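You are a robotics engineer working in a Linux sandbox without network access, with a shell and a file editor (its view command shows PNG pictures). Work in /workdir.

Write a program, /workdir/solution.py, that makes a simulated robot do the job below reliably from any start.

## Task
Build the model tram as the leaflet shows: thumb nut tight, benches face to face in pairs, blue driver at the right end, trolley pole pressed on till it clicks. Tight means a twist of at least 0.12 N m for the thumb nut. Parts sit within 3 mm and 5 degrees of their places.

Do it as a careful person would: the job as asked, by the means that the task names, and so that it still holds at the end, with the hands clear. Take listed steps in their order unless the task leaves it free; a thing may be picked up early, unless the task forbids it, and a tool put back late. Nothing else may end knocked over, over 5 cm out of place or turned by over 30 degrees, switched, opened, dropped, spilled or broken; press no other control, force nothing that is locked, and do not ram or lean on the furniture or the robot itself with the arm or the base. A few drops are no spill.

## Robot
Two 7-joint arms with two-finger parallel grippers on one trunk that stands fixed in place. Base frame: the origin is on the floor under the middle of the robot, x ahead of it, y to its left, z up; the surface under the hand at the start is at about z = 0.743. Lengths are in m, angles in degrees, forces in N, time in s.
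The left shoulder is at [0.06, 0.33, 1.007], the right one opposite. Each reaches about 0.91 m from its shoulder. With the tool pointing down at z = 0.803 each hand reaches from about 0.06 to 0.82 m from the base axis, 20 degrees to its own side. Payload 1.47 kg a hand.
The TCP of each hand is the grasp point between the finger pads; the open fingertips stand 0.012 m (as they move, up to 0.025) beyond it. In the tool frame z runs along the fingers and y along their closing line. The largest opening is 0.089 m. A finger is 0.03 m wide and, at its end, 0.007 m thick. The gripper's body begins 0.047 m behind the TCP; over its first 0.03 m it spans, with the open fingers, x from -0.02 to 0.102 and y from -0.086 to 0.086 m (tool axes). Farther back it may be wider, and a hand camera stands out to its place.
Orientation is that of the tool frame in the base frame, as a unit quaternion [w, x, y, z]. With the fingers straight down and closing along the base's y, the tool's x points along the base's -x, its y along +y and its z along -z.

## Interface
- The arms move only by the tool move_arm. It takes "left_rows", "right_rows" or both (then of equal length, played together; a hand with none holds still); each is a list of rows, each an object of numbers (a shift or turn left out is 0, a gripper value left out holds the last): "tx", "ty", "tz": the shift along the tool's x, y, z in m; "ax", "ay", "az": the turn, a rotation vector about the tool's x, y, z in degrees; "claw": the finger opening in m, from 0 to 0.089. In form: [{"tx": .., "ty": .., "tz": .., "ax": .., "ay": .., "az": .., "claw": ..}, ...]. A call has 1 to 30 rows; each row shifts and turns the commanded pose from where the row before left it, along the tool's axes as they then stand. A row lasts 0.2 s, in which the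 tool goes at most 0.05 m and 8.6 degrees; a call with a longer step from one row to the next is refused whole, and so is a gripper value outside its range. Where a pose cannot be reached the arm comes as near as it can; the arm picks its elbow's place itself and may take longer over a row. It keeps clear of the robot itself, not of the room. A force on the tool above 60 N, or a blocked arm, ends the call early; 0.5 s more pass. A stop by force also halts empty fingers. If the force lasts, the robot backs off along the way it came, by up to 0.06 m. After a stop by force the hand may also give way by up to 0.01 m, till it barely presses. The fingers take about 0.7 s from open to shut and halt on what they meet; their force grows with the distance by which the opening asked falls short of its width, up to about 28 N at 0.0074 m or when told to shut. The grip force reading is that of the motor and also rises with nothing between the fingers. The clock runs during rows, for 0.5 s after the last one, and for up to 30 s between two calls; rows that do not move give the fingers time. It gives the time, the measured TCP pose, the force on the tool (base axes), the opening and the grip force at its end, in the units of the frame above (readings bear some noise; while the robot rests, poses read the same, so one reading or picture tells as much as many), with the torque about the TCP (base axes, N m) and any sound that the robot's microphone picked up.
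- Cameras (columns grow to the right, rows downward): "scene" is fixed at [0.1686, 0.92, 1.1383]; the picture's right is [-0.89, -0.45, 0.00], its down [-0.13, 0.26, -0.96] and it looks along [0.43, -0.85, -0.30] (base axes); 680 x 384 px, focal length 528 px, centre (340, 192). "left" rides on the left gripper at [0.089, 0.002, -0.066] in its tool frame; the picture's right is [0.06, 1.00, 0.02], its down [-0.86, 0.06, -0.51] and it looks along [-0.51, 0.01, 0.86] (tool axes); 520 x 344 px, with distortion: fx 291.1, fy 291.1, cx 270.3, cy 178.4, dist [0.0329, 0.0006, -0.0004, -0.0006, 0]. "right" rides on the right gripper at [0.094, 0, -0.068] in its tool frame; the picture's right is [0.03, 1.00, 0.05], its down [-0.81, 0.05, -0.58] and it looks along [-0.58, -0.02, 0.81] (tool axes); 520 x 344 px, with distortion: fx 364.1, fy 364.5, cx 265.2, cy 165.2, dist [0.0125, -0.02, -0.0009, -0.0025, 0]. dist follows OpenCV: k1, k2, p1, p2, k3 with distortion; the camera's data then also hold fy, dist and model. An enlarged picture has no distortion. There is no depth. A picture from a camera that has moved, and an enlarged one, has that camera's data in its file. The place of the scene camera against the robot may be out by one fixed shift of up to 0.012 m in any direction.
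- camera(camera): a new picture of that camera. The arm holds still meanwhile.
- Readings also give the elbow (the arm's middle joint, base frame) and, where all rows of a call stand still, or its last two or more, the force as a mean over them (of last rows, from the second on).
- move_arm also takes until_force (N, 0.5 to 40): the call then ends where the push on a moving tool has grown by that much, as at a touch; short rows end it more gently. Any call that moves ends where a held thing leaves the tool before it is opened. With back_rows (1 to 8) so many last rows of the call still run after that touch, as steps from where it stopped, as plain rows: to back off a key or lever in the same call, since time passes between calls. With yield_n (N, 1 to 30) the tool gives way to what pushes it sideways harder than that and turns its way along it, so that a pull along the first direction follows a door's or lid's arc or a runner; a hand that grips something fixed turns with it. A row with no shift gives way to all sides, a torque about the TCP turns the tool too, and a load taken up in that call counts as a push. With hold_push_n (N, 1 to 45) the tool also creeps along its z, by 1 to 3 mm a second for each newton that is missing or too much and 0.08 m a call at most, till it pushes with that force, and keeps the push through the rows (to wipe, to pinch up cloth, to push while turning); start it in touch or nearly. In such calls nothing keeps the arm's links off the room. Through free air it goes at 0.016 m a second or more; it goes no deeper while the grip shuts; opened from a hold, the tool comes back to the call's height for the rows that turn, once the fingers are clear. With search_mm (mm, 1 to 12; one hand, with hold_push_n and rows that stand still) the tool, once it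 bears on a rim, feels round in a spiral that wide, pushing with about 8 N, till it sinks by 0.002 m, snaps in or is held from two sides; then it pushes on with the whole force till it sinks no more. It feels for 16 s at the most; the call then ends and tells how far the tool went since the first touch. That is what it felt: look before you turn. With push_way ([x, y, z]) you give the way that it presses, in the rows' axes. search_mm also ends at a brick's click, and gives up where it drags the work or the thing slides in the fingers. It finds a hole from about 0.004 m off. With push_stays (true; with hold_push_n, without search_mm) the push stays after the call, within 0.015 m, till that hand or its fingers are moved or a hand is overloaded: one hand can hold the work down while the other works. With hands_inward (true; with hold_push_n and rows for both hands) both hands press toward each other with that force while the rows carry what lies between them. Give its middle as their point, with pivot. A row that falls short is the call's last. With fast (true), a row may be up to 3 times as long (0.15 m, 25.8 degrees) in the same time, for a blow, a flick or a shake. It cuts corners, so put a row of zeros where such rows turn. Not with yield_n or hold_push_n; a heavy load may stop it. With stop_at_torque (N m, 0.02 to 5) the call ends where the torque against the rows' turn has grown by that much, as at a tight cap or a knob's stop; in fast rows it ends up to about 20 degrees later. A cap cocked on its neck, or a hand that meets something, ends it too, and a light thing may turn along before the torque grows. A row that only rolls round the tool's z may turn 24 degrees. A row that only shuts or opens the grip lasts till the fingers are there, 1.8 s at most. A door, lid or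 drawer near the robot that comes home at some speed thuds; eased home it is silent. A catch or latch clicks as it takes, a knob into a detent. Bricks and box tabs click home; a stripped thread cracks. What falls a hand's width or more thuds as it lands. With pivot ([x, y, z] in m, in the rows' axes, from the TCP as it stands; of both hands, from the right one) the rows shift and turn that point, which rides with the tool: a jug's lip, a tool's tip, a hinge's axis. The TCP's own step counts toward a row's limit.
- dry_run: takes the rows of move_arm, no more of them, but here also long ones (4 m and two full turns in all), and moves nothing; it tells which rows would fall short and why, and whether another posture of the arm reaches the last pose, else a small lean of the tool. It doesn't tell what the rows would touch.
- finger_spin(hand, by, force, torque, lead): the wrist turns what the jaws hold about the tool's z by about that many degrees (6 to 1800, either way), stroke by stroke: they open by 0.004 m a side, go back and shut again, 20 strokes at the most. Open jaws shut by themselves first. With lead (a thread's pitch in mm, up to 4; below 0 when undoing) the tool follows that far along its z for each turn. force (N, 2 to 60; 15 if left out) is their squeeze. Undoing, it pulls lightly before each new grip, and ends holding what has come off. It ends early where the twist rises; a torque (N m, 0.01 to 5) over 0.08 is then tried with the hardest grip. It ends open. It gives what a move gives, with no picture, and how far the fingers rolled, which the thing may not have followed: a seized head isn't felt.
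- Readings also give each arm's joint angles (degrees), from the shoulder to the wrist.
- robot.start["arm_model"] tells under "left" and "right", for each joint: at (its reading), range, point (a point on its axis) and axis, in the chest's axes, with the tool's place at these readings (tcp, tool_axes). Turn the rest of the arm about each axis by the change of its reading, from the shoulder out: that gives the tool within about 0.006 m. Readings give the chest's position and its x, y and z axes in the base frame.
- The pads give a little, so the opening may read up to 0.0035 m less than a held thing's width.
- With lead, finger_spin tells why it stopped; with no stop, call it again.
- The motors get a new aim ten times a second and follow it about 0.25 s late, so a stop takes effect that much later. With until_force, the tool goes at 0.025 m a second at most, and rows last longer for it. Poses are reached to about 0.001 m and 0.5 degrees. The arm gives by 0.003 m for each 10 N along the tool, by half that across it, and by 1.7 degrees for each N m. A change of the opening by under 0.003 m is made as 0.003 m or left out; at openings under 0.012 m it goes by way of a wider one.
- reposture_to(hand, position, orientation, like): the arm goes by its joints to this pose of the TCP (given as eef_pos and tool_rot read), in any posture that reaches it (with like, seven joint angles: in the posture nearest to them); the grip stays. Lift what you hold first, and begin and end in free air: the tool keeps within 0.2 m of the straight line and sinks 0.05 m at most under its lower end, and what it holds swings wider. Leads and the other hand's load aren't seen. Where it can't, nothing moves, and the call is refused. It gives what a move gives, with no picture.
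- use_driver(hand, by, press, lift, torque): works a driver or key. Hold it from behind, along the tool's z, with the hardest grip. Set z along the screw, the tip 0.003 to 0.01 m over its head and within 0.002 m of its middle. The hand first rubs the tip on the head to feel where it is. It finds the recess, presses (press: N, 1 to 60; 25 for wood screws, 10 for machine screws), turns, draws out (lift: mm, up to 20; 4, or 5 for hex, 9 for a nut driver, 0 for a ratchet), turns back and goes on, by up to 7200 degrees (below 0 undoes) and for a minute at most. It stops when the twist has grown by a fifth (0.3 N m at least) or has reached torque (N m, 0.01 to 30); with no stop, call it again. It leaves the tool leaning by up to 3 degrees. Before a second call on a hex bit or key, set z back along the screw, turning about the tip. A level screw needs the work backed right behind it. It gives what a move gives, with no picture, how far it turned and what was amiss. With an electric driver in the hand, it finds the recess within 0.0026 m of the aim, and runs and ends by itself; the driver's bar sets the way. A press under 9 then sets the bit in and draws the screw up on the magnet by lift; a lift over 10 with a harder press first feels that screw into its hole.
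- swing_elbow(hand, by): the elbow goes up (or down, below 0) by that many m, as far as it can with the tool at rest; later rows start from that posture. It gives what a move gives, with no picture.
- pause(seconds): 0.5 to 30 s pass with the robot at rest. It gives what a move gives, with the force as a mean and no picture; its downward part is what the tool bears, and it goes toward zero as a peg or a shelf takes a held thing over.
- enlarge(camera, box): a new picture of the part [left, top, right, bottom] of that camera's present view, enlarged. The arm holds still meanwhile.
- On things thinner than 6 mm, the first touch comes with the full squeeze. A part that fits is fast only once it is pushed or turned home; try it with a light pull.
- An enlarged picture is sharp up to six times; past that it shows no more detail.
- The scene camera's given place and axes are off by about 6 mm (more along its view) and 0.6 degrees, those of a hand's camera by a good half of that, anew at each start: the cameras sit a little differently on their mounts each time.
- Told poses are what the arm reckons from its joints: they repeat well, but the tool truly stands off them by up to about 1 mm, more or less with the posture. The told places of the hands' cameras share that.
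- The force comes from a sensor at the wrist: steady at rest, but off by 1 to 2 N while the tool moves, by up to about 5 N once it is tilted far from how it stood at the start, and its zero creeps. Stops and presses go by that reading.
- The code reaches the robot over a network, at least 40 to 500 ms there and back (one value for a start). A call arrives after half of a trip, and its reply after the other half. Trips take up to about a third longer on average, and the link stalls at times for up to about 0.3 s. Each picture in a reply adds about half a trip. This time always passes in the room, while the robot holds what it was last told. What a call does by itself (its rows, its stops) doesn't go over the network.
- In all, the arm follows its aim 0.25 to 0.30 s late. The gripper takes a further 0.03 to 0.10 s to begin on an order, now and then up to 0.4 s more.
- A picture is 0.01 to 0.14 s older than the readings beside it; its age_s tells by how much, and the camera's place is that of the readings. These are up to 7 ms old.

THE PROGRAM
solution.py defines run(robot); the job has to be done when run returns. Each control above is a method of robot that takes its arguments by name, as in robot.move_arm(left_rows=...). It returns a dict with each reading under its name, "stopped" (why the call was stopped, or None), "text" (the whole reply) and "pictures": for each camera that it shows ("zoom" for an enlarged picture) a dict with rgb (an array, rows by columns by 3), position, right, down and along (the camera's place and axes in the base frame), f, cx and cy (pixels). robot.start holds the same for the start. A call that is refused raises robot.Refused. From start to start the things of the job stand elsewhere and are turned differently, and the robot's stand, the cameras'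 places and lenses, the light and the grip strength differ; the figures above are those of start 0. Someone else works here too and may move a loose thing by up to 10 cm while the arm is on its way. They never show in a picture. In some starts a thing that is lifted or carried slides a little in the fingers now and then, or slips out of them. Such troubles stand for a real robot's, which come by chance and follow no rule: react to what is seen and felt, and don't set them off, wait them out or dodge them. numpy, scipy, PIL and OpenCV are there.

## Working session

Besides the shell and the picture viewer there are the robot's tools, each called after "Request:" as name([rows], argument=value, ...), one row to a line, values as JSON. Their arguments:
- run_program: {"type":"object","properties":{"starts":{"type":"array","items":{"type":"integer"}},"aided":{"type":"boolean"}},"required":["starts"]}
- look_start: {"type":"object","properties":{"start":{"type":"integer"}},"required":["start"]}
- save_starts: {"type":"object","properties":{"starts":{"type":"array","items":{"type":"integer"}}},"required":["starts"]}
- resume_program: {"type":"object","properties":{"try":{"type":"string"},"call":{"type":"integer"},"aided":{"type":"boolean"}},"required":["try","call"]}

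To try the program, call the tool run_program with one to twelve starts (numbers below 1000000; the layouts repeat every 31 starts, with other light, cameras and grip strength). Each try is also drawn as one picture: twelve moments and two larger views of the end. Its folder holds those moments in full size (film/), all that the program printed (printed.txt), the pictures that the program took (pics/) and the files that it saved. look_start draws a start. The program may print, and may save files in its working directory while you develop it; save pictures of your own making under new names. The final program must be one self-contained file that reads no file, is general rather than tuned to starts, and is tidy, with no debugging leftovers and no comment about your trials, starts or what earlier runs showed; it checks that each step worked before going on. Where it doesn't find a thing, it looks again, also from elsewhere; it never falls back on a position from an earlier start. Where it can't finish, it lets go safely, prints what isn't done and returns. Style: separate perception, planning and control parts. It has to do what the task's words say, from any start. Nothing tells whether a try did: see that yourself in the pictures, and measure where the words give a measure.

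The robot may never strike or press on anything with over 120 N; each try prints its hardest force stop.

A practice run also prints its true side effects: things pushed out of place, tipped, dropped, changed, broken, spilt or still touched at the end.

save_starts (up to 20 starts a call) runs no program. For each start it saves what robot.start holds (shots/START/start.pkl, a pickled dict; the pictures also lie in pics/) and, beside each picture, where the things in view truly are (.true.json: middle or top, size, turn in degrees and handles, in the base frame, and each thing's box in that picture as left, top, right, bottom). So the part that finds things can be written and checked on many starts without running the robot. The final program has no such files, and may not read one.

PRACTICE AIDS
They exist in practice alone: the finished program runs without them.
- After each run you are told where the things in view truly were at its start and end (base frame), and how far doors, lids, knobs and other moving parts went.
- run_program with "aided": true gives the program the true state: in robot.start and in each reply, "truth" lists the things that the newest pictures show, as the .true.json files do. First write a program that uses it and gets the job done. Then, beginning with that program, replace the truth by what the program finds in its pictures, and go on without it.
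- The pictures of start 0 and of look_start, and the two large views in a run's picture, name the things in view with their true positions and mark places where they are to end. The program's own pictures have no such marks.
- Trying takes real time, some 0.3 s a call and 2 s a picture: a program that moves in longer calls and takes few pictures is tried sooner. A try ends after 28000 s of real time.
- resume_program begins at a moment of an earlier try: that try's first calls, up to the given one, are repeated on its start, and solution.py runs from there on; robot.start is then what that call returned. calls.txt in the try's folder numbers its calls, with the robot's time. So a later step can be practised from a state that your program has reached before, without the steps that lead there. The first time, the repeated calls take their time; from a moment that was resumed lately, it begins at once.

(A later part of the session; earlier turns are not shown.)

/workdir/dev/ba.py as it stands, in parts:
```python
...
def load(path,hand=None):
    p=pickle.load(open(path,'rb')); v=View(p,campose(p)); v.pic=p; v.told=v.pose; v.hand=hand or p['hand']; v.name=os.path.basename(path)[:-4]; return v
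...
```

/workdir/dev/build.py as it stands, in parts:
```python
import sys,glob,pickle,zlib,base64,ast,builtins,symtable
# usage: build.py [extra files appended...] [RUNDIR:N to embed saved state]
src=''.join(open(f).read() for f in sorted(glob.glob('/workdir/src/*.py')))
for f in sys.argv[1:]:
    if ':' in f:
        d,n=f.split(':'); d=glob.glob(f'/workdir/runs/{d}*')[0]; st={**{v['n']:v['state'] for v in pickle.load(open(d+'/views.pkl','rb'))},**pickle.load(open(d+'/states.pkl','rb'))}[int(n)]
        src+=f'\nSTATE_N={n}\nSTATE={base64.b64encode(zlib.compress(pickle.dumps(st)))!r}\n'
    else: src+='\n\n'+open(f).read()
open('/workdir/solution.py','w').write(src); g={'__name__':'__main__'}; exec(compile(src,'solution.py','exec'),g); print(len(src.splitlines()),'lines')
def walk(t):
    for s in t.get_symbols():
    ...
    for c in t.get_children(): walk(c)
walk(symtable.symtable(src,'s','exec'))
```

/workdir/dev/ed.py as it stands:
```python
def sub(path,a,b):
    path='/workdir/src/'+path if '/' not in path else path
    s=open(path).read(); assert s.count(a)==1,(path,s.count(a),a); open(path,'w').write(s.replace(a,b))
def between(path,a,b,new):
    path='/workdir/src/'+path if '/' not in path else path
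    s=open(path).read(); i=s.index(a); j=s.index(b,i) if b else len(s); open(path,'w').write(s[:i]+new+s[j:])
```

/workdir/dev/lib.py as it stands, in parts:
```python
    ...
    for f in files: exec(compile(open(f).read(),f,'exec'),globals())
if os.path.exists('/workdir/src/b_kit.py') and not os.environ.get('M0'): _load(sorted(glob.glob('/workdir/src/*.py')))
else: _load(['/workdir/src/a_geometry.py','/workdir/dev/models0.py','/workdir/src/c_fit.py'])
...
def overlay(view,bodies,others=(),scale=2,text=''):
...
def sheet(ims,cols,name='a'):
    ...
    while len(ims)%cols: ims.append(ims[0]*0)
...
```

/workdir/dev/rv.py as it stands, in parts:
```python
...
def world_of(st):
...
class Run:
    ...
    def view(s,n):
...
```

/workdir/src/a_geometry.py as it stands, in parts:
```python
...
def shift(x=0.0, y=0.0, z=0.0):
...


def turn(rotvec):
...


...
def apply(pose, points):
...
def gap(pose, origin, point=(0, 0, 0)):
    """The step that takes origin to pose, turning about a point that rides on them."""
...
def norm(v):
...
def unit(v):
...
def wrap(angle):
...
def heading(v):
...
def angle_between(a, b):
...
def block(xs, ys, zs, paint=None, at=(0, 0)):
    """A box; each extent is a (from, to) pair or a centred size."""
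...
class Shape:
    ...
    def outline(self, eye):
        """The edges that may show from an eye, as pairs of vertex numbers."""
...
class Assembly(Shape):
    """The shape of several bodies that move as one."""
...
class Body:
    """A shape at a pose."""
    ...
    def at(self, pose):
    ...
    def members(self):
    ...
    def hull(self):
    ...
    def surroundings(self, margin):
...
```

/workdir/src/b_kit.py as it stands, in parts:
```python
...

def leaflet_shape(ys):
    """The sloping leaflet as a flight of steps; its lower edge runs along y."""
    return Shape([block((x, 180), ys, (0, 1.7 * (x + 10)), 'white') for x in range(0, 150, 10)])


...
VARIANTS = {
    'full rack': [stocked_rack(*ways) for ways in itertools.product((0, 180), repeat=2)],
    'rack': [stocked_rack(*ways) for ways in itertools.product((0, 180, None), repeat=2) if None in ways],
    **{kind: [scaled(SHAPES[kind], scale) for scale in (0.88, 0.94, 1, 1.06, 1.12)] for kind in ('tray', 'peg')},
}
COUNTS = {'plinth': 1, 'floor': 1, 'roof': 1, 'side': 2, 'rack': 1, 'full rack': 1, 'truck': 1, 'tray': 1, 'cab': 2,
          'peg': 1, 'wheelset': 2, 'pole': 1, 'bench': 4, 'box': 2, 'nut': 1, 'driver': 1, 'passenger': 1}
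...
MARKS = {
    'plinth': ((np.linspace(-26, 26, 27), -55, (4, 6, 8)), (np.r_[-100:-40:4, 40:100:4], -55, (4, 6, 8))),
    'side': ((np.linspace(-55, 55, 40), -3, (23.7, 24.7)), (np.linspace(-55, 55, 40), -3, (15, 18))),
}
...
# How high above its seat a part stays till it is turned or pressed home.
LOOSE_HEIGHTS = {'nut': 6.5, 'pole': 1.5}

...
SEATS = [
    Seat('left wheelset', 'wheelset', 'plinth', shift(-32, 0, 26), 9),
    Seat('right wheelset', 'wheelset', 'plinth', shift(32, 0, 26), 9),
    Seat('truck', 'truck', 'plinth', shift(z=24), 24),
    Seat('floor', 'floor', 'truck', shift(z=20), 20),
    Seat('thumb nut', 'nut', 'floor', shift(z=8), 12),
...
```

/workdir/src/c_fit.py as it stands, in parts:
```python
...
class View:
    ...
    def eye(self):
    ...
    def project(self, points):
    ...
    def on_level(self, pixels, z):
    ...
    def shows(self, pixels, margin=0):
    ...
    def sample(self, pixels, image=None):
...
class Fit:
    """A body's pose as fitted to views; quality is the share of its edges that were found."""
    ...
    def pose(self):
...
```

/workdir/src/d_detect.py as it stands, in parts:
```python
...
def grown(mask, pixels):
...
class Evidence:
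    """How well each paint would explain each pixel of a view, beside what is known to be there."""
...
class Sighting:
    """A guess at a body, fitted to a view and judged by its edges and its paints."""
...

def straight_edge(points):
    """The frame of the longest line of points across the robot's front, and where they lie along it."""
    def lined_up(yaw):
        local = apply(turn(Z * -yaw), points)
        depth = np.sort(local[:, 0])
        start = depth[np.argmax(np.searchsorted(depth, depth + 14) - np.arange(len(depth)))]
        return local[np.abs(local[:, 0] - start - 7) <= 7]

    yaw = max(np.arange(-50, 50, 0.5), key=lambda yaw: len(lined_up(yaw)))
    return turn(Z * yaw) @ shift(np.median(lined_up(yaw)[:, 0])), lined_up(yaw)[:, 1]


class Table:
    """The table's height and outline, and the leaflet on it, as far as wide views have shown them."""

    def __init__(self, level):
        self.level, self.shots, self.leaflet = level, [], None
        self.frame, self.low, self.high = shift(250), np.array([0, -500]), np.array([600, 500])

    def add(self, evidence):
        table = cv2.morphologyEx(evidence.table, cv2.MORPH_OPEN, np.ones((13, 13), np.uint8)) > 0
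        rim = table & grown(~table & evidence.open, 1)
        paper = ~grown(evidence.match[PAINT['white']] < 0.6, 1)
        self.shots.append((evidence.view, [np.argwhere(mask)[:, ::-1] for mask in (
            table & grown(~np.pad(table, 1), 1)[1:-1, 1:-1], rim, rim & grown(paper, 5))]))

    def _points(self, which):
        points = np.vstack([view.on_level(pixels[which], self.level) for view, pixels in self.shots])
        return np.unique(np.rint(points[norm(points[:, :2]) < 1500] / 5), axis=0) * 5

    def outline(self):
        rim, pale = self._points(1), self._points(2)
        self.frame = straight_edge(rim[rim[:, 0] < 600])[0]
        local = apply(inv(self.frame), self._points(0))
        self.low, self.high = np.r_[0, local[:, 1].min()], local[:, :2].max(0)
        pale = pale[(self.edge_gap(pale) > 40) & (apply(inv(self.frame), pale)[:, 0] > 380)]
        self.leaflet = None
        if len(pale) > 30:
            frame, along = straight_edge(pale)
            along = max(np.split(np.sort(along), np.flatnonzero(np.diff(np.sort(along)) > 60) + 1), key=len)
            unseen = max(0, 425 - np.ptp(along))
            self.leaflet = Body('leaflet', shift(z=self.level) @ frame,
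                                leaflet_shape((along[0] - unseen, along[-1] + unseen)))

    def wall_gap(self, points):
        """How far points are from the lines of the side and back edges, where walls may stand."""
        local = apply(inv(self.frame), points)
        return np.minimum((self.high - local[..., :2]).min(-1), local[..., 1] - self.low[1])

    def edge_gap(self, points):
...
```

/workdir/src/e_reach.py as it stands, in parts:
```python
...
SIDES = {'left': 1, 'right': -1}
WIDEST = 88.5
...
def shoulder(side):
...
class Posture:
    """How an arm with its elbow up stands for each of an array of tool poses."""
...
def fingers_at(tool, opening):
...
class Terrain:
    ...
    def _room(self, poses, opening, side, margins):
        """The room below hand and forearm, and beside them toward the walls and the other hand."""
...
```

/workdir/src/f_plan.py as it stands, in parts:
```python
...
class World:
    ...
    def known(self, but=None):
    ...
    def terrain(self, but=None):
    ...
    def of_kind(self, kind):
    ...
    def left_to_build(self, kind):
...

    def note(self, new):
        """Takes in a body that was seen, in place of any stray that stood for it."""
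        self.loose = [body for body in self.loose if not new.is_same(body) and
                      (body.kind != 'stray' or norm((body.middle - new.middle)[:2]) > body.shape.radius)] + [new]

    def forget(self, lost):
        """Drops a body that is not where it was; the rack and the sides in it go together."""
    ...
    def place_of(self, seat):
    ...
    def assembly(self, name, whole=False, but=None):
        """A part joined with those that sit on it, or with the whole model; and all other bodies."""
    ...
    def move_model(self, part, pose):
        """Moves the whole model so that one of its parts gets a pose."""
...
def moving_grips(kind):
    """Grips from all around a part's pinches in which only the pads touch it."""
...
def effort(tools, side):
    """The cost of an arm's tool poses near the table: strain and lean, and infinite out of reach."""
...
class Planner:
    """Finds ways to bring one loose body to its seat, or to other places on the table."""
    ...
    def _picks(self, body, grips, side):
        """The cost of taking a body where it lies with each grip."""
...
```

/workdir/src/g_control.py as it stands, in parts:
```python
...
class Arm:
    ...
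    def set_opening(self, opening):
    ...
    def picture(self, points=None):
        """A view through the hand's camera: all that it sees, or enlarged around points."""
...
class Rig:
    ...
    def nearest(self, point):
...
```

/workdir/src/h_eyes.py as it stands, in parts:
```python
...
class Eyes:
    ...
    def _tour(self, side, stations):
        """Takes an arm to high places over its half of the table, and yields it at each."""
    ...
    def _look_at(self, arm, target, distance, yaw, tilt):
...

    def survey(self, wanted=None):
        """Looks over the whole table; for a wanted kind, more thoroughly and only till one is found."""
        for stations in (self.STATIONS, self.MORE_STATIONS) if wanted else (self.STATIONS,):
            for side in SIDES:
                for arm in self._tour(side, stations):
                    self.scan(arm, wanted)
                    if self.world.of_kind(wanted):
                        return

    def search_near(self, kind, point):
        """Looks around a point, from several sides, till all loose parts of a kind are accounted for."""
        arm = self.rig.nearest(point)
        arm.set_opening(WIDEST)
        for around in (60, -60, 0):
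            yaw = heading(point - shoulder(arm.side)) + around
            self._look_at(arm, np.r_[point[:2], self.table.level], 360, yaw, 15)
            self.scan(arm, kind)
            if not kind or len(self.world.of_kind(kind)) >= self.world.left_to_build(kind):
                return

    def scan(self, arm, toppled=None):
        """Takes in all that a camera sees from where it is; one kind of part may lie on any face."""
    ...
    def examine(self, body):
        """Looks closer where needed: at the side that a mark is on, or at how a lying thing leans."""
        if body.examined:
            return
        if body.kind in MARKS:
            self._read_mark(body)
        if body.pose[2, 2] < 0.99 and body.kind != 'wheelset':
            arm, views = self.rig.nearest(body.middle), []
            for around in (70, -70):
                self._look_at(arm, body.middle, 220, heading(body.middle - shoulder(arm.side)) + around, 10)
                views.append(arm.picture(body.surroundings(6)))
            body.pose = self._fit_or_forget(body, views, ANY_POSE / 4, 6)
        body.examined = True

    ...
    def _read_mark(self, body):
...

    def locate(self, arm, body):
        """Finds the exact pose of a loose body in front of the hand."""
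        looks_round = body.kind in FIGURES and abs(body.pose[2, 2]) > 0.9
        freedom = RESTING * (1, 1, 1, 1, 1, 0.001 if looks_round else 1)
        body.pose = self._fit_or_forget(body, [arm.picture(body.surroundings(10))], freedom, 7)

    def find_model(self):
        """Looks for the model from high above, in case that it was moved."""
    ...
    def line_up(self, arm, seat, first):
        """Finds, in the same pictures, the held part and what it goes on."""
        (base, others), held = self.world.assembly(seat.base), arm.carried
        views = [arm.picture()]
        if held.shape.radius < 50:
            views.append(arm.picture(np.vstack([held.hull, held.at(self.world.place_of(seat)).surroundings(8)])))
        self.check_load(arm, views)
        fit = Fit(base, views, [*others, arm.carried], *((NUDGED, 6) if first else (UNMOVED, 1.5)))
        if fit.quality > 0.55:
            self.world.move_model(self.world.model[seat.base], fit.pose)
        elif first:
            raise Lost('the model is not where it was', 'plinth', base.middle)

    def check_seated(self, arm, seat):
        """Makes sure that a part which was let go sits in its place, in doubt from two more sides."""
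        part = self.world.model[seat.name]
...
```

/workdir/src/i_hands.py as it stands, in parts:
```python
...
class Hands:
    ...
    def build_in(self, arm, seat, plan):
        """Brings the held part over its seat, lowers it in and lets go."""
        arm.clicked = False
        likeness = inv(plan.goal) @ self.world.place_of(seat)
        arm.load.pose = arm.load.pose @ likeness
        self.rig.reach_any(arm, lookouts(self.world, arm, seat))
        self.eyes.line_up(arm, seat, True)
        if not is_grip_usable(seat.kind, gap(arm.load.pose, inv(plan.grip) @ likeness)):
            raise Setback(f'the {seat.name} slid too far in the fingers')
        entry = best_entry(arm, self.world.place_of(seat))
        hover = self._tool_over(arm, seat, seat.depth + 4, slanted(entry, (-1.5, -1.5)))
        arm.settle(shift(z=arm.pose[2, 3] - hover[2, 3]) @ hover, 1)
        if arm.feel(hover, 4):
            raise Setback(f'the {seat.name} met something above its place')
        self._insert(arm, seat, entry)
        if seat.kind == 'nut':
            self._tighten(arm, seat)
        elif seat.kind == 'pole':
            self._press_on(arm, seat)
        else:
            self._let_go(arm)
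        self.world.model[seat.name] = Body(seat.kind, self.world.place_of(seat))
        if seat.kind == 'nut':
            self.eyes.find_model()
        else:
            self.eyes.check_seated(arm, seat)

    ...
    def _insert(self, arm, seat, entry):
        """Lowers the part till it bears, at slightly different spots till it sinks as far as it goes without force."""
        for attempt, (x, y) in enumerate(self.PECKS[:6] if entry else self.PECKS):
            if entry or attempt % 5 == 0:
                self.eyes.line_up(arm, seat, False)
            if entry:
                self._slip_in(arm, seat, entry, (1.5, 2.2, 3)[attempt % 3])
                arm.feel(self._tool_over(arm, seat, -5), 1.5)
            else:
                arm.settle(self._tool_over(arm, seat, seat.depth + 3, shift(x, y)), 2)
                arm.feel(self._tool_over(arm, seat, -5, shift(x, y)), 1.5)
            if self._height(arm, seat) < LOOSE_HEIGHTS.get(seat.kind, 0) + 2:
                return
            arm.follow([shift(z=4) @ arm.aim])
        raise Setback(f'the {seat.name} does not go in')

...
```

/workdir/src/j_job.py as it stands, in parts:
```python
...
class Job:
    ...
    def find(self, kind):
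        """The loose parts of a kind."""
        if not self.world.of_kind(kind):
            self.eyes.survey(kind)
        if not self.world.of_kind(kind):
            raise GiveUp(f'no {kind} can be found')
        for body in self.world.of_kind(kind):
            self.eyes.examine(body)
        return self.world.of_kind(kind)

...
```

```bash
cd /workdir/dev; head -14 ../runs/034_start6/log.txt | cut -c1-130; cat > t18.py <<'E'
from rv import *
ims=[]
for name in sys.argv[1:]:
    R=Run(name)
    for side in SIDES:
        ns=[n for n,m in R.meta.items() if m['side']==side and m['tag']=='scan' and m['f']<400][:4]
        vs=[R.view(n) for n in ns]; op=vs[0].opening
        shape=Assembly(fingers_at(np.eye(4),op))
        for v in vs: v.pose=inv(v.tool)@v.pose; v.fingers=[]
        f=Fit(Body('finger',np.eye(4),shape),vs,(),np.array([5,5,5,.01,.01,.01]),4)
        print(name,side,round(op,1),f'q{f.quality:.2f}',f.count,gap(f.pose,np.eye(4))[:3],'sd',np.sqrt(np.diag(inv(f.knowledge)))[:3],'corr',gap(vs[0].arm['correction'],np.eye(4)),'f',round(vs[0].f))
        ims.append(overlay(vs[0],[f.body],scale=1,text=name))
sheet(ims[-4:],2)
E
python3 t18.py 034_start3 034_start4 034_start5 034_start6
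```

```text
[26 48s] TABLE -5.0 [379.97 -33.24] [   0.  -647.1] [766.32 671.86] [942.17 -29.59 870.5 ]
[29 55s]     fit _calibrate floor q=0.91 n=991 [-4.71 -1.31 -1.85  0.   -0.   -0.05]
[29 55s]     fit _calibrate floor q=0.91 n=988 [-0.02 -0.09 -0.15  0.29 -0.66 -0.  ]
[32 58s]     fit _calibrate floor q=0.59 n=1150 [-8.85  2.1  -9.97 -0.   -0.   -0.15]
[32 58s]     fit _calibrate floor q=0.60 n=1143 [ 0.66  0.28  1.06 -1.03 -0.52  0.47]
[35 63s]     fit _calibrate floor q=0.90 n=1109 [-6.47 -9.01 -3.99  0.    0.   -0.02]
[35 63s]     fit _calibrate floor q=0.92 n=1113 [-0.03 -0.15  0.01  0.35  0.34  0.13]
[38 66s]     fit _calibrate floor q=0.84 n=819 [ 2.46 -2.16  8.12 -0.    0.   -0.37]
[38 66s]     fit _calibrate floor q=0.86 n=839 [-0.37 -0.59 -1.23 -0.1   3.19  0.06]
[42 71s]     fit _calibrate floor q=0.90 n=1007 [ 5.57 -3.93 -6.03 -0.    0.    0.37]
[42 71s]     fit _calibrate floor q=0.91 n=1068 [-0.01  0.16  0.21 -0.61  2.68  0.02]
[45 75s]     fit _calibrate floor q=0.89 n=1116 [ 3.73  2.77  4.28 -0.   -0.   -0.07]
[45 75s]     fit _calibrate floor q=0.90 n=1119 [ 0.2   0.09 -0.42 -0.52 -0.5  -0.18]
[45 75s] CAL right 746.79 [-0.28 -5.61  0.99  0.4   0.52  0.04]
034_start3 left 88.7 q0.66 569 [ 0.11 -0.05 -1.04] sd [0.04 0.02 0.07] corr [ 0.81 -2.99 -4.31  0.01 -0.23  0.2 ] f 355
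034_start3 right 88.7 q0.76 588 [ 0.11  0.25 -1.01] sd [0.05 0.03 0.1 ] corr [ 1.12 -0.23 -4.46 -0.28 -0.07 -0.15] f 332
034_start4 left 88.8 q0.73 795 [-0.   -0.36 -0.51] sd [0.04 0.02 0.07] corr [-2.56 -3.14 -0.58 -0.09 -0.37  0.11] f 357
034_start4 right 88.8 q0.74 768 [-0.09 -0.55 -0.6 ] sd [0.04 0.02 0.08] corr [-3.09 -1.31  2.83  0.19  0.49  0.05] f 320
034_start5 left 88.0 q0.64 1069 [ 0.16 -0.25 -0.53] sd [0.04 0.02 0.07] corr [1.06 0.13 1.8  0.01 0.27 0.26] f 322
034_start5 right 88.8 q0.71 736 [-0.13  0.15 -1.29] sd [0.04 0.02 0.08] corr [ 2.04 -0.73 -1.39  0.08  0.11  0.11] f 337
034_start6 left 88.8 q0.71 635 [ 0.43 -0.19 -0.97] sd [0.05 0.03 0.1 ] corr [-0.89 -2.28 -3.29 -0.45 -0.12 -0.13] f 331
034_start6 right 88.8 q0.69 206 [ 0.2  -0.39 -0.31] sd [0.04 0.02 0.07] corr [-0.28 -5.61  0.99  0.4   0.52  0.04] f 374
```

View /workdir/dev/v/a.png

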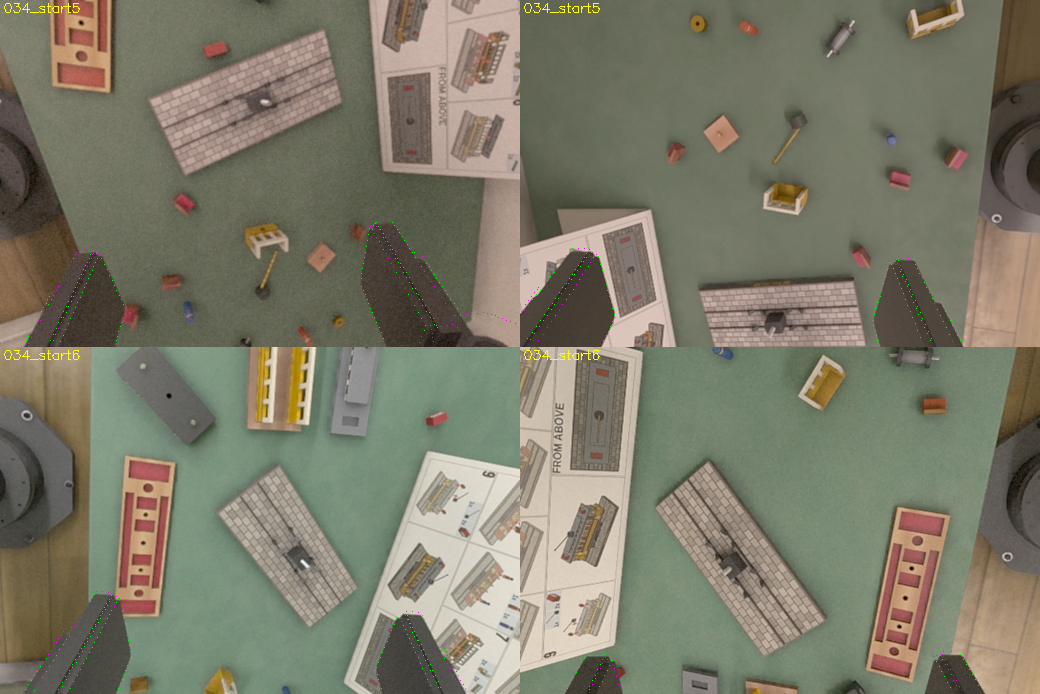

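```bash
cd /workdir/dev; cat > t19.py <<'E'
from rv import *
for name in sys.argv[1:]:
    R=Run(name); res={}
    ns=[n for n,m in R.meta.items() if m['tag']=='line_up' and not (n-1 in R.meta)]
    for n in ns:
        vs=[R.view(k) for k in (n,n+1) if k in R.meta]; v=vs[0]; W=v.world; seat=next(s for s in SEATS if s.name not in W.model)
        if 'thumb nut' not in W.model: continue
        base,others=W.assembly(seat.base); dz=W.table.level-W.model['plinth'].pose[2,3]; ray=unit(W.place_of(seat)[:3,3]-v.eye)
        for zf in (0.03,0.15,0.4):
            f=Fit(base.at(shift(*ray*dz/ray[2])@base.pose),vs,[*others,v.held],np.array([5,5,zf,.01,.01,2]),3)
            res.setdefault(zf,[]).append((f.quality,f.pose,seat,v.side,f.pose[2,3]-base.pose[2,3]-dz))
    for zf,r in res.items():
        fl=[x for x in r if x[2].base=='floor']; P=shift(*np.median([x[1][:3,3] for x in fl],0))@turn(Z*np.median([heading(x[1][:,0]) for x in fl]))
        e=np.array([(x[1]@x[2].pose-P@x[2].pose)[:2,3] for x in fl]); q=np.array([x[0] for x in r])
        print(name,zf,f'q mean {q.mean():.3f} min {q.min():.2f} xy rms {np.sqrt((norm(e)**2).mean()):.2f} max {norm(e).max():.2f} z',np.round([np.mean([x[4] for x in r if x[3]==s] or [0]) for s in SIDES],2),flush=True)
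E
time python3 t19.py 034_start3 034_start4 034_start5 034_start6
```

```text
034_start3 0.03 q mean 0.793 min 0.00 xy rms 1.15 max 2.21 z [-0.02 -0.  ]
034_start3 0.15 q mean 0.803 min 0.00 xy rms 1.18 max 2.21 z [-0.14 -0.01]
034_start3 0.4 q mean 0.805 min 0.00 xy rms 1.18 max 2.22 z [-0.2   0.01]
034_start4 0.03 q mean 0.810 min 0.00 xy rms 1.91 max 4.14 z [-0.01 -0.01]
034_start4 0.15 q mean 0.822 min 0.00 xy rms 1.88 max 4.15 z [-0.09 -0.13]
034_start4 0.4 q mean 0.825 min 0.00 xy rms 1.86 max 4.07 z [-0.16 -0.19]
034_start5 0.03 q mean 0.771 min 0.66 xy rms 0.89 max 2.07 z [-0.04 -0.01]
034_start5 0.15 q mean 0.814 min 0.71 xy rms 0.83 max 1.75 z [-0.43 -0.03]
034_start5 0.4 q mean 0.824 min 0.73 xy rms 0.84 max 1.67 z [-0.67 -0.02]
034_start6 0.03 q mean 0.655 min 0.00 xy rms 1.93 max 5.61 z [-0.01 -0.03]
034_start6 0.15 q mean 0.731 min 0.00 xy rms 1.41 max 3.32 z [-0.08 -0.92]
034_start6 0.4 q mean 0.807 min 0.00 xy rms 1.11 max 2.51 z [-0.15 -1.96]
real	0m23.966s
user	0m45.186s
sys	0m0.879s
```

```bash
cd /workdir/dev; grep -h "HEIGHT thumb" ../runs/03[0-4]*/log.txt | cut -c1-60; cat > /tmp/e.py <<'E'
from rv import *
R=Run('034_start6'); W=world_of(R.states[max(R.states)]); b=W.of_kind('box')[0]; print(b.middle,heading(b.pose[:,0]),W.table.leaflet.pose[:3,3],heading(W.table.leaflet.pose[:,0]),W.table.leaflet.shape.low,W.table.leaflet.shape.high, apply(inv(W.table.leaflet.pose),b.middle))
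P=Planner(W,b); g=moving_grips('box')
for side in SIDES:
    e=effort(b.pose@g.poses,side); print(side,np.isfinite(e).sum(),np.isfinite(P._picks(b,g,side)).sum())
    for k in np.flatnonzero(np.isfinite(e))[::3]:
        T=b.pose@g.poses[k]; print(k,g.widths[k],round(angle_between(T[:3,2],-Z)),round(heading(T[:,2])),Posture(T,side).stretch.round(),P.terrain._room(T,g.widths[k]+14,side,(2,8)))
T=b.pose@g.poses; p=Posture(T,'left'); lean=np.degrees(np.arccos(-T[:,2,2]))
for k in np.argsort(p.stretch+1000*(lean>80))[:200:12]: print(g.widths[k],lean[k].round(),round(heading(T[k][:,2])),p.stretch[k].round(),p.roll[k].round(),p.bend[k].round())
E
python3 - < /tmp/e.py
```

```text
[312 548s]   HEIGHT thumb nut 6.38 F [0.5 0.2 0.2] T [-0.03 
[312 548s]   HEIGHT thumb nut 6.38 F [0.5 0.2 0.2] T [-0.03 
[232 348s]   HEIGHT thumb nut 11.25 F [-0.4  0.1 -0.5] T [ 0
[236 354s]   HEIGHT thumb nut 11.25 F [ 0.   0.1 -0.5] T [-0
[240 359s]   HEIGHT thumb nut 12.15 F [0.1 0.2 0.1] T [-0.02
[244 365s]   HEIGHT thumb nut 6.15 F [-0.3  0.1 -0.2] T [ 0.
[244 365s]   HEIGHT thumb nut 6.15 F [-0.3  0.1 -0.2] T [ 0.
[309 502s]   HEIGHT thumb nut 5.93 F [ 0.3 -0.2  0.1] T [-0.
[309 502s]   HEIGHT thumb nut 5.93 F [ 0.3 -0.2  0.1] T [-0.
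[391 612s]   HEIGHT thumb nut 6.53 F [0.2 0.9 0.8] T [ 0.01 
[391 612s]   HEIGHT thumb nut 6.53 F [0.2 0.9 0.8] T [ 0.01 
[884.25 231.66 754.99] 113.79712489100729 [ 828.33 -146.06  746.94] -10.0 [   0.   -125.24    0.  ] [180.   398.43 255.  ] [-10.52 381.69   8.05]
left 30 0
794 12 60 24 645.0 (np.float64(-91.07025430434237), np.float64(298.15538088450336))
803 12 60 24 604.0 (np.float64(-15.038610309563182), np.float64(291.1114394144095))
807 12 60 24 608.0 (np.float64(-31.16285352251566), np.float64(289.2956385568953))
811 12 45 24 627.0 (np.float64(-19.928327135260815), np.float64(281.22593002223647))
814 12 45 24 629.0 (np.float64(-28.666299441295678), np.float64(279.35809467735993))
817 12 45 24 631.0 (np.float64(-32.648421318252645), np.float64(276.86764755085795))
820 12 45 24 622.0 (np.float64(-20.85873400884907), np.float64(267.3212517880359))
823 12 45 24 623.0 (np.float64(-24.133751547379234), np.float64(265.45341644315926))
826 12 45 24 626.0 (np.float64(-30.42328247083526), np.float64(262.9629693166575))
833 12 30 24 646.0 (np.float64(-26.30061626678662), np.float64(278.265869056864))
right 0 0
12 60.0 24 604.0 -12.0 -33.0
12 45.0 24 623.0 -100.0 28.0
12 45.0 24 629.0 76.0 29.0
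12 30.0 24 648.0 47.0 47.0
12 30.0 24 656.0 45.0 50.0
26 60.0 -66 679.0 -101.0 65.0
26 45.0 -66 681.0 -90.0 63.0
26 75.0 -66 683.0 68.0 70.0
26 75.0 -66 685.0 67.0 70.0
12 15.0 24 690.0 -144.0 64.0
12 75.0 24 695.0 120.0 -46.0
12 75.0 24 697.0 120.0 -46.0
12 75.0 24 699.0 119.0 -46.0
12 15.0 24 703.0 36.0 64.0
26 15.0 -66 722.0 113.0 71.0
12 0.0 -25 747.0 -149.0 78.0
26 0.0 -25 754.0 121.0 78.0
```

```bash
cd /workdir/dev; cat > /tmp/e.py <<'E'
from ed import *
between('d_detect.py','''        self.leaflet = None
        if len(pale) > 30:''','''    def wall_gap''','''        self.leaflet = self._leaflet(pale, rim) if len(pale) > 30 else None

    def _leaflet(self, pale, rim):
        """The leaflet behind its lower edge; where an end did not show, it may reach on to where the table does."""
        frame, along = straight_edge(pale)
        along = max(np.split(np.sort(along), np.flatnonzero(np.diff(np.sort(along)) > 60) + 1), key=len)
        local = apply(inv(frame), rim)
        bare = local[np.abs(local[:, 0] - 35) < 15, 1]
        ends = (bare[bare < along[0] + 20].max(initial=along[-1] - LEAFLET_WIDTH),
                bare[bare > along[-1] - 20].min(initial=along[0] + LEAFLET_WIDTH))
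        return Body('leaflet', shift(z=self.level) @ frame, leaflet_shape((min(ends[0], along[0]), max(ends[1], along[-1]))))

''')
sub('b_kit.py','''def leaflet_shape(ys):''','''LEAFLET_WIDTH = 425.0


def leaflet_shape(ys):''')
sub('h_eyes.py','''        (base, others), held = self.world.assembly(seat.base), arm.carried
''','''        if first:
            plinth = self.world.model['plinth']
            self.world.move_model(plinth, shift(z=self.table.level - plinth.pose[2, 3]) @ plinth.pose)
        (base, others), held = self.world.assembly(seat.base), arm.carried
''')
sub('i_hands.py','LOOSE_HEIGHTS.get(seat.kind, 0) + 2:','LOOSE_HEIGHTS.get(seat.kind, 0) + 2.7:')
sub('b_kit.py',"LOOSE_HEIGHTS = {'nut': 6.5,","LOOSE_HEIGHTS = {'nut': 6.2,")
E
python3 - < /tmp/e.py; cat t17.py; grep -h -o '"name": "[^"]*leaflet[^}]*' ../shots/*/pics/000_scene.true.json | head -3; python3 - <<'E'
import pickle,glob
for f in glob.glob('/workdir/runs/03*/views.pkl'):
    s={(t['name'],str(t['size']),str(t['centre']),t['yaw'],t['tilt']) for v in pickle.load(open(f,'rb')) for t in (v['truth'] if isinstance(v['truth'],list) else v['truth'].get('things',[])) if any(w in t['name'] for w in ('leaf','stand','easel'))}
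    print(f,s)
E
```

```text
# replay of the zoom views of a survey
from rv import *
R=Run(sys.argv[1]); W=None; t=time.time()
for n,d in R.meta.items():
    if d['tag']!='scan':
        if W: break
        continue
    v=R.view(n)
    if not W: W=v.world; W.loose=[]
    if v.f<400: continue
    ev=Evidence(v,W.known()); s0=[round(ev.sharpness(b),2) for b in ev.main_blobs()]
    B=recognise(ev,COUNTS,W.table.level,None)
    for b in B: W.note(b)
    print(n,np.array(s0),[(b.kind,*map(int,b.middle.round())) for b in B],np.array([round(ev.sharpness(b),2) for b in ev.main_blobs()]))
print(round(time.time()-t),'s missing',{k:n-len(W.of_kind(k)) for k,n in COUNTS.items() if n!=len(W.of_kind(k))})
/workdir/runs/034_start5/views.pkl set()
/workdir/runs/035_start4/views.pkl set()
/workdir/runs/033_start7/views.pkl {('tram leaflet', '[0.399, 0.183, 0.252]', '[0.938, 0.007, 0.874]', -94.0, 0)}
/workdir/runs/034_start6/views.pkl set()
/workdir/runs/031_start7/views.pkl set()
/workdir/runs/034_start3/views.pkl set()
/workdir/runs/034_start4/views.pkl set()
/workdir/runs/032_start7/views.pkl {('tram leaflet', '[0.399, 0.183, 0.252]', '[0.938, 0.007, 0.874]', -94.0, 0)}
/workdir/runs/030_start7/views.pkl {('tram leaflet', '[0.399, 0.183, 0.252]', '[0.938, 0.007, 0.874]', -94.0, 0)}
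```

```bash
cd /workdir/dev; cat > /tmp/e.py <<'E'
from ed import *
between('h_eyes.py','    def survey(self, wanted=None):','    def search_near','''    def survey(self, wanted=None):
        """Looks over the table, from more places while anything is missing; for a wanted kind, till one is found."""
        for stations in (self.STATIONS, self.MORE_STATIONS):
            for side in SIDES:
                for arm in self._tour(side, stations):
                    self.scan(arm, wanted)
                    if self.world.of_kind(wanted) or not any(map(self.world.is_short_of, COUNTS)):
                        return

''')
sub('h_eyes.py','if not kind or len(self.world.of_kind(kind)) >= self.world.left_to_build(kind):','if not kind or not self.world.is_short_of(kind):')
sub('f_plan.py','''    def note(self, new):''','''    def is_short_of(self, kind):
        return kind != 'full rack' and len(self.of_kind(kind)) < self.left_to_build(kind)

    def note(self, new):''')
sub('h_eyes.py','''        if body.kind in MARKS:
            self._read_mark(body)
''','''        if body.kind in MARKS:
            self._read_mark(body)
        if body.kind == 'rack':
            self._check_slots(body)
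''')
sub('h_eyes.py','''"""Looks closer where needed: at the side that a mark is on, or at how a lying thing leans."""''','''"""Looks closer where needed: at the side that a mark is on, into the rack, or at how a lying thing leans."""''')
sub('h_eyes.py','''    def locate(self, arm, body):''','''    def _check_slots(self, rack):
        arm = self.rig.nearest(rack.middle)
        arm.set_opening(WIDEST)
        outward = heading(rack.middle - shoulder(arm.side))
        self._look_at(arm, rack.middle, 260, outward + wrap(2 * (heading(rack.pose[:, 1]) - outward)) / 2, 0)
        self.world.forget(rack)
        evidence = Evidence(arm.picture(rack.surroundings(55)), self.world.known())
        best = max((Sighting(evidence, Body('rack', rack.pose, shape), reach=7)
                    for shape in VARIANTS['rack'] + VARIANTS['full rack']), key=lambda sighting: sighting.score)
        for body in best.body.members() if best.is_sound else ():
            body.examined = body.kind == 'rack'
            self.world.note(body)

    def locate(self, arm, body):''')
sub('j_job.py','''        if not self.world.of_kind(kind):
            self.eyes.survey(kind)
''','''        if not self.world.of_kind(kind):
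            self.eyes.survey(kind)
        for rack in self.world.of_kind('rack') if self.world.is_short_of('side') else ():
            self.eyes.examine(rack)
''')
E
python3 - < /tmp/e.py; cat > t20.py <<'E'
# table outline replay
from rv import *
for name in sys.argv[1:]:
    R=Run(name); ns=[n for n,m in R.meta.items() if m['tag']=='get_bearings']; st=R.meta[max(R.meta)]['state']; T=Table(st['table'][0])
    for n in ns:
        v=R.view(n); v.pose=v.pose@st['arms'][v.side]['correction']; T.add(Evidence(v,[]))
    T.outline(); L=T.leaflet; old=world_of(st).table.leaflet; print(name,L and (L.middle,heading(L.pose[:,0]),np.ptp(L.shape.hull[:,1]).round()),old and np.ptp(old.shape.hull[:,1]).round())
E
python3 t20.py 034_start3 034_start4 034_start5 034_start6; cat > /tmp/e.py <<'E'
from rv import *
for name in ('034_start3','034_start4','034_start5','034_start6'):
  R=Run(name)
  for n,m in R.meta.items():
    if m['tag']=='_read_mark' and n>300:
        v=R.view(n); W=v.world; rack=W.of_kind('rack')[0]; W.forget(rack); ev=Evidence(v,W.known())
        print(name,n,np.array([Sighting(ev,Body('rack',rack.pose,s),reach=7).score for s in VARIANTS['rack']+VARIANTS['full rack']]))
E
python3 - < /tmp/e.py
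```

```text
034_start3 (array([877.77, -13.83, 859.29]), np.float64(7.499999999999999), np.float64(425.0)) 568.0
034_start4 (array([906.46, -31.83, 867.41]), np.float64(-23.5), np.float64(517.0)) 517.0
034_start5 (array([909.07, 262.19, 861.41]), np.float64(8.5), np.float64(455.0)) 455.0
034_start6 (array([940.71, -27.17, 874.44]), np.float64(-10.0), np.float64(524.0)) 524.0
034_start3 547 [0.86 0.71 0.66 0.72 0.52 0.79 0.93 0.67 0.71]
034_start3 551 [0.72 0.63 0.68 0.82 0.55 0.78 0.92 0.67 0.77]
034_start4 535 [0.8  0.64 0.6  0.65 0.4  0.73 0.87 0.62 0.67]
034_start4 540 [0.74 0.58 0.64 0.8  0.52 0.76 0.89 0.64 0.77]
034_start5 567 [0.72 0.69 0.67 0.7  0.51 0.75 0.89 0.68 0.68]
034_start6 626 [0.85 0.66 0.63 0.73 0.49 0.81 0.92 0.64 0.72]
034_start6 630 [0.76 0.58 0.65 0.8  0.54 0.78 0.91 0.68 0.78]
```

```bash
cd /workdir/dev; cat >> t20.py <<'E'
    im=np.zeros((560,760,3),'u1')
    def px(p): return np.rint(np.c_[380-p[:,1]/2,660-p[:,0]/2]).astype(int)
    for k,c in ((0,(90,90,90)),(1,(0,200,0)),(2,(255,255,255))):
        for x,y in px(T._points(k)): cv2.circle(im,(x,y),1,c,-1)
    if L: cv2.polylines(im,[cv2.convexHull(px(L.hull))],True,(0,0,255))
    globals().setdefault('ims',[]).append(im)
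sheet(ims,2)
E
python3 t20.py 034_start3 034_start4 034_start5 034_start6
```

```text
034_start3 (array([877.77, -13.83, 859.29]), np.float64(7.499999999999999), np.float64(425.0)) 568.0
034_start4 (array([906.46, -31.83, 867.41]), np.float64(-23.5), np.float64(517.0)) 517.0
034_start5 (array([909.07, 262.19, 861.41]), np.float64(8.5), np.float64(455.0)) 455.0
034_start6 (array([940.71, -27.17, 874.44]), np.float64(-10.0), np.float64(524.0)) 524.0
```

View /workdir/dev/v/a.png

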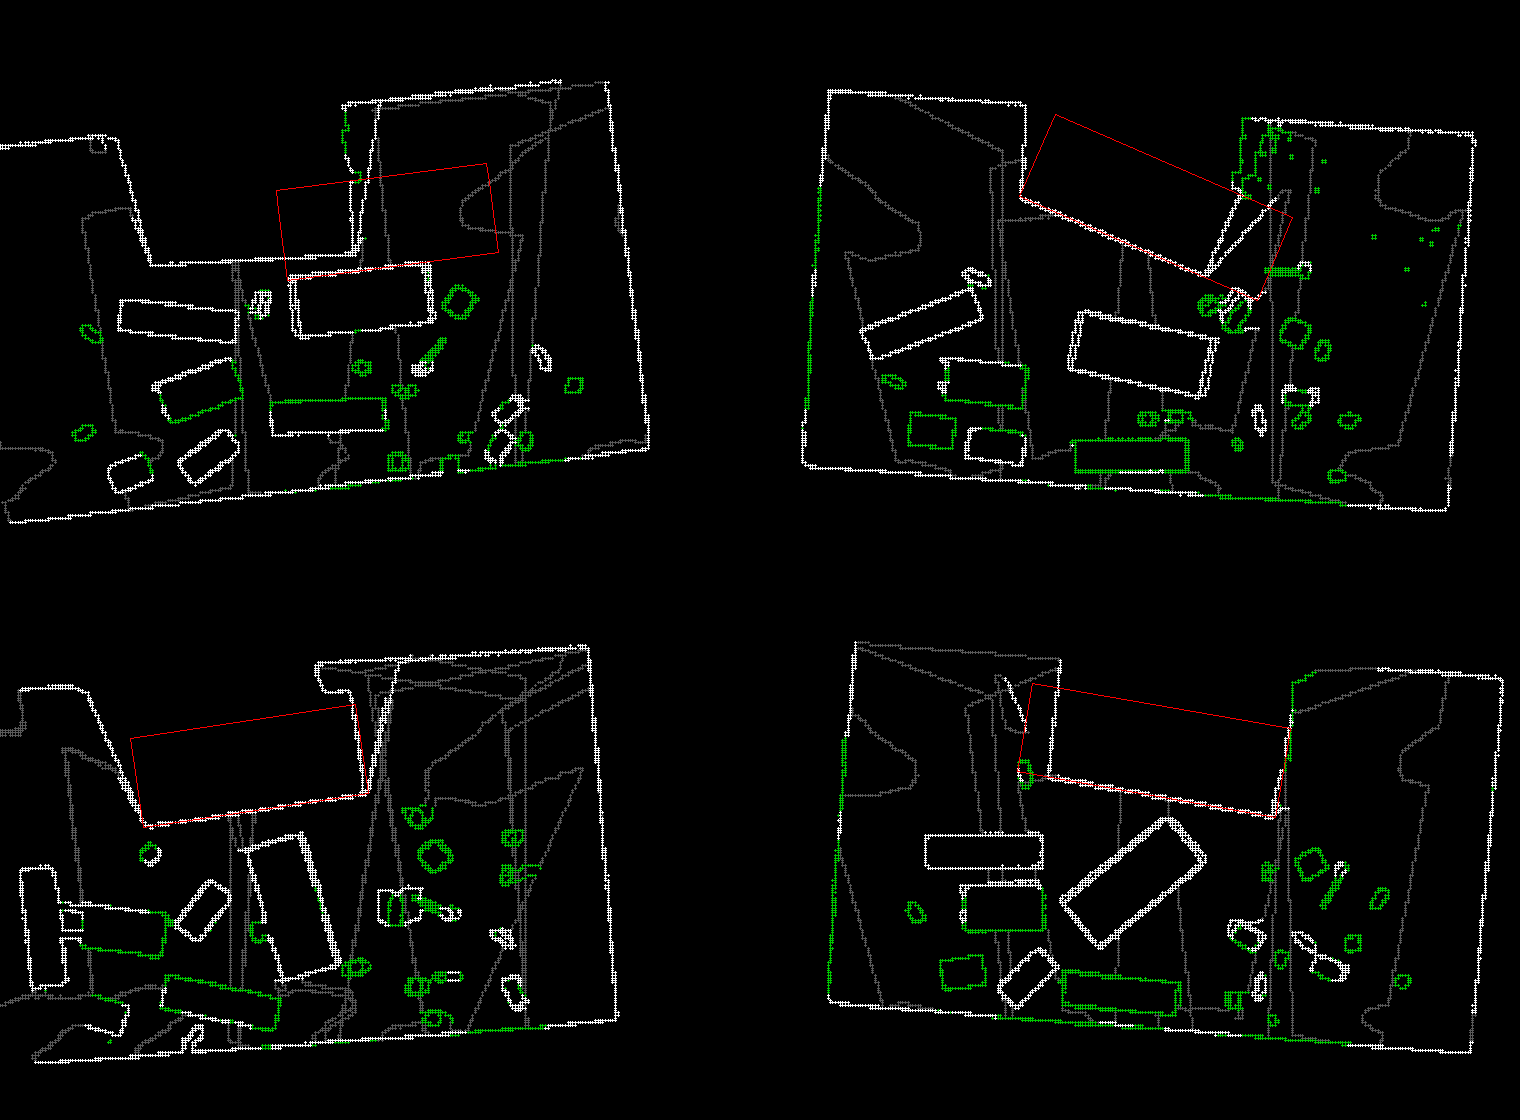

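```bash
cd /workdir/dev; cat > /tmp/e.py <<'E'
from ed import *
between('d_detect.py','def straight_edge(points):','    def wall_gap','''def straight_edge(points):
    """The frame in the middle of the longest line of points across the robot's front."""
    def lined_up(yaw):
        local = apply(turn(Z * -yaw), points)
        depth = np.sort(local[:, 0])
        start = depth[np.argmax(np.searchsorted(depth, depth + 14) - np.arange(len(depth)))]
        return local[np.abs(local[:, 0] - start - 7) <= 7]

    yaw = max(np.arange(-50, 50, 0.5), key=lambda yaw: len(lined_up(yaw)) - lined_up(yaw)[:, 0].std() * 5)
    return turn(Z * yaw) @ shift(*np.median(lined_up(yaw), 0))


class Table:
    """The table's height and outline, and the leaflet on it, as far as wide views have shown them."""

    def __init__(self, level):
        self.level, self.shots, self.leaflet = level, [], None
        self.frame, self.low, self.high = shift(250), np.array([0, -500]), np.array([600, 500])

    def add(self, evidence):
        bare = cv2.morphologyEx(evidence.table, cv2.MORPH_OPEN, np.ones((13, 13), np.uint8)) > 0
        border, rim = bare & grown(~np.pad(bare, 1), 1)[1:-1, 1:-1], bare & grown(~bare & evidence.open, 1)
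        self.shots.append((evidence.view, evidence.table, {'border': border, 'rim': rim}))

    def _points(self, which):
        points = np.vstack([view.on_level(np.argwhere(masks[which])[:, ::-1], self.level) for view, _, masks in self.shots])
        return np.unique(np.rint(points[norm(points[:, :2]) < 1500] / 5), axis=0) * 5

    def _showed(self, points):
        """Whether the table's top showed at any point of each row of points."""
        return np.any([view.sample(view.project(points), bare) * view.shows(view.project(points))
                       for view, bare, _ in self.shots], (0, 2))

    def outline(self):
        rim = self._points('rim')
        self.frame = straight_edge(rim[rim[:, 0] < 600])
        local = apply(inv(self.frame), self._points('border'))
        self.low, self.high = np.r_[0, local[:, 1].min()], local[:, :2].max(0)
        rim = rim[self.edge_gap(rim) > 60]
        before_leaflet = rim[~self._showed(rim[:, None] + np.outer(range(30, 180, 10), X))]
        self.leaflet = self._leaflet(straight_edge(before_leaflet)) if len(before_leaflet) > 30 else None

    def _leaflet(self, frame):
        """The leaflet with its lower edge in a frame; it reaches both ways to where the table showed."""
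        ys = np.arange(-480, 481, 2)
        bare = ys[self._showed(apply(frame, [[(x, y, 0) for x in (20, 30, 40)] for y in ys]))]
        return Body('leaflet', frame, leaflet_shape((bare[bare < 0].max(initial=ys[0]), bare[bare > 0].min(initial=ys[-1]))))

''')
sub('b_kit.py','''LEAFLET_WIDTH = 425.0


''','')
sub('/workdir/dev/t20.py',"((0,(90,90,90)),(1,(0,200,0)),(2,(255,255,255)))","(('border',(90,90,90)),('rim',(0,200,0)))")
sub('/workdir/dev/t20.py',"sheet(ims,2)","sheet([cv2.resize(i,None,fx=.5,fy=.5,interpolation=cv2.INTER_AREA) for i in ims],4)")
E
python3 - < /tmp/e.py; python3 t20.py 034_start3 034_start4 034_start5 034_start6
```

```text
034_start3 (array([890.56, 263.55, 857.5 ]), np.float64(3.5000000000000004), np.float64(408.0)) 568.0
034_start4 (array([930.69,  24.03, 867.5 ]), np.float64(-23.0), np.float64(404.0)) 517.0
034_start5 (array([908.36, 265.91, 862.5 ]), np.float64(8.5), np.float64(450.0)) 455.0
034_start6 (array([935.95, -54.11, 872.5 ]), np.float64(-10.0), np.float64(454.0)) 524.0
```

View /workdir/dev/v/a.png

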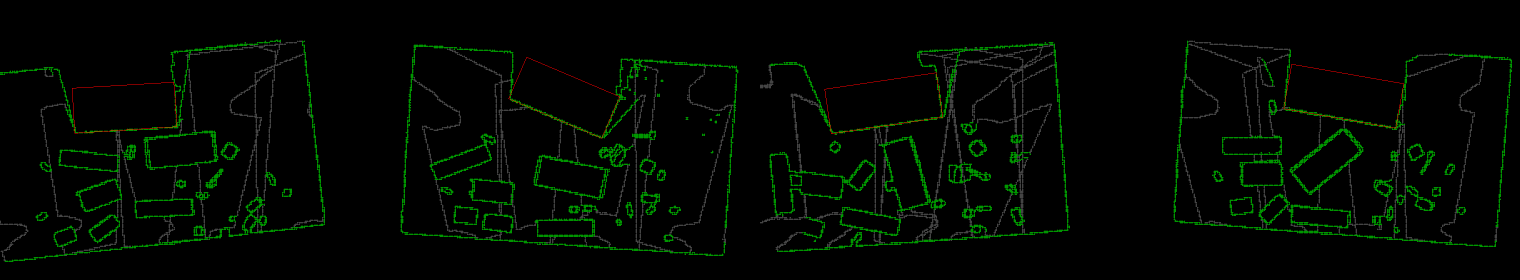

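```bash
cd /workdir/dev; cat > /tmp/e.py <<'E'
from ed import *
sub('d_detect.py','''        return np.unique(np.rint(points[norm(points[:, :2]) < 1500] / 5), axis=0) * 5
''','''        points = points[norm(points[:, :2]) < 1500]
        return points[np.unique(np.rint(points / 5), axis=0, return_index=True)[1]]
''')
sub('b_kit.py',"block((x, 180), ys, (0, 1.7 * (x + 10)), 'white') for x in range(0, 150, 10)","block((x, 210), ys, (0, 1.7 * (x + 10)), 'white') for x in range(0, 170, 10)")
sub('i_hands.py',"""        if seat.kind == 'nut':
            self.eyes.find_model()""","""        if seat.kind in LOOSE_HEIGHTS:
            self.eyes.find_model()""")
E
python3 - < /tmp/e.py; python3 t20.py 034_start3 034_start6; cd ..; python3 dev/build.py dev/log.py
```

```text
034_start3 (array([906.02, 263.74, 876.29]), np.float64(3.5000000000000004), np.float64(410.0)) 568.0
034_start6 (array([949.82, -55.87, 891.44]), np.float64(-10.0), np.float64(454.0)) 524.0
2524 lines
```

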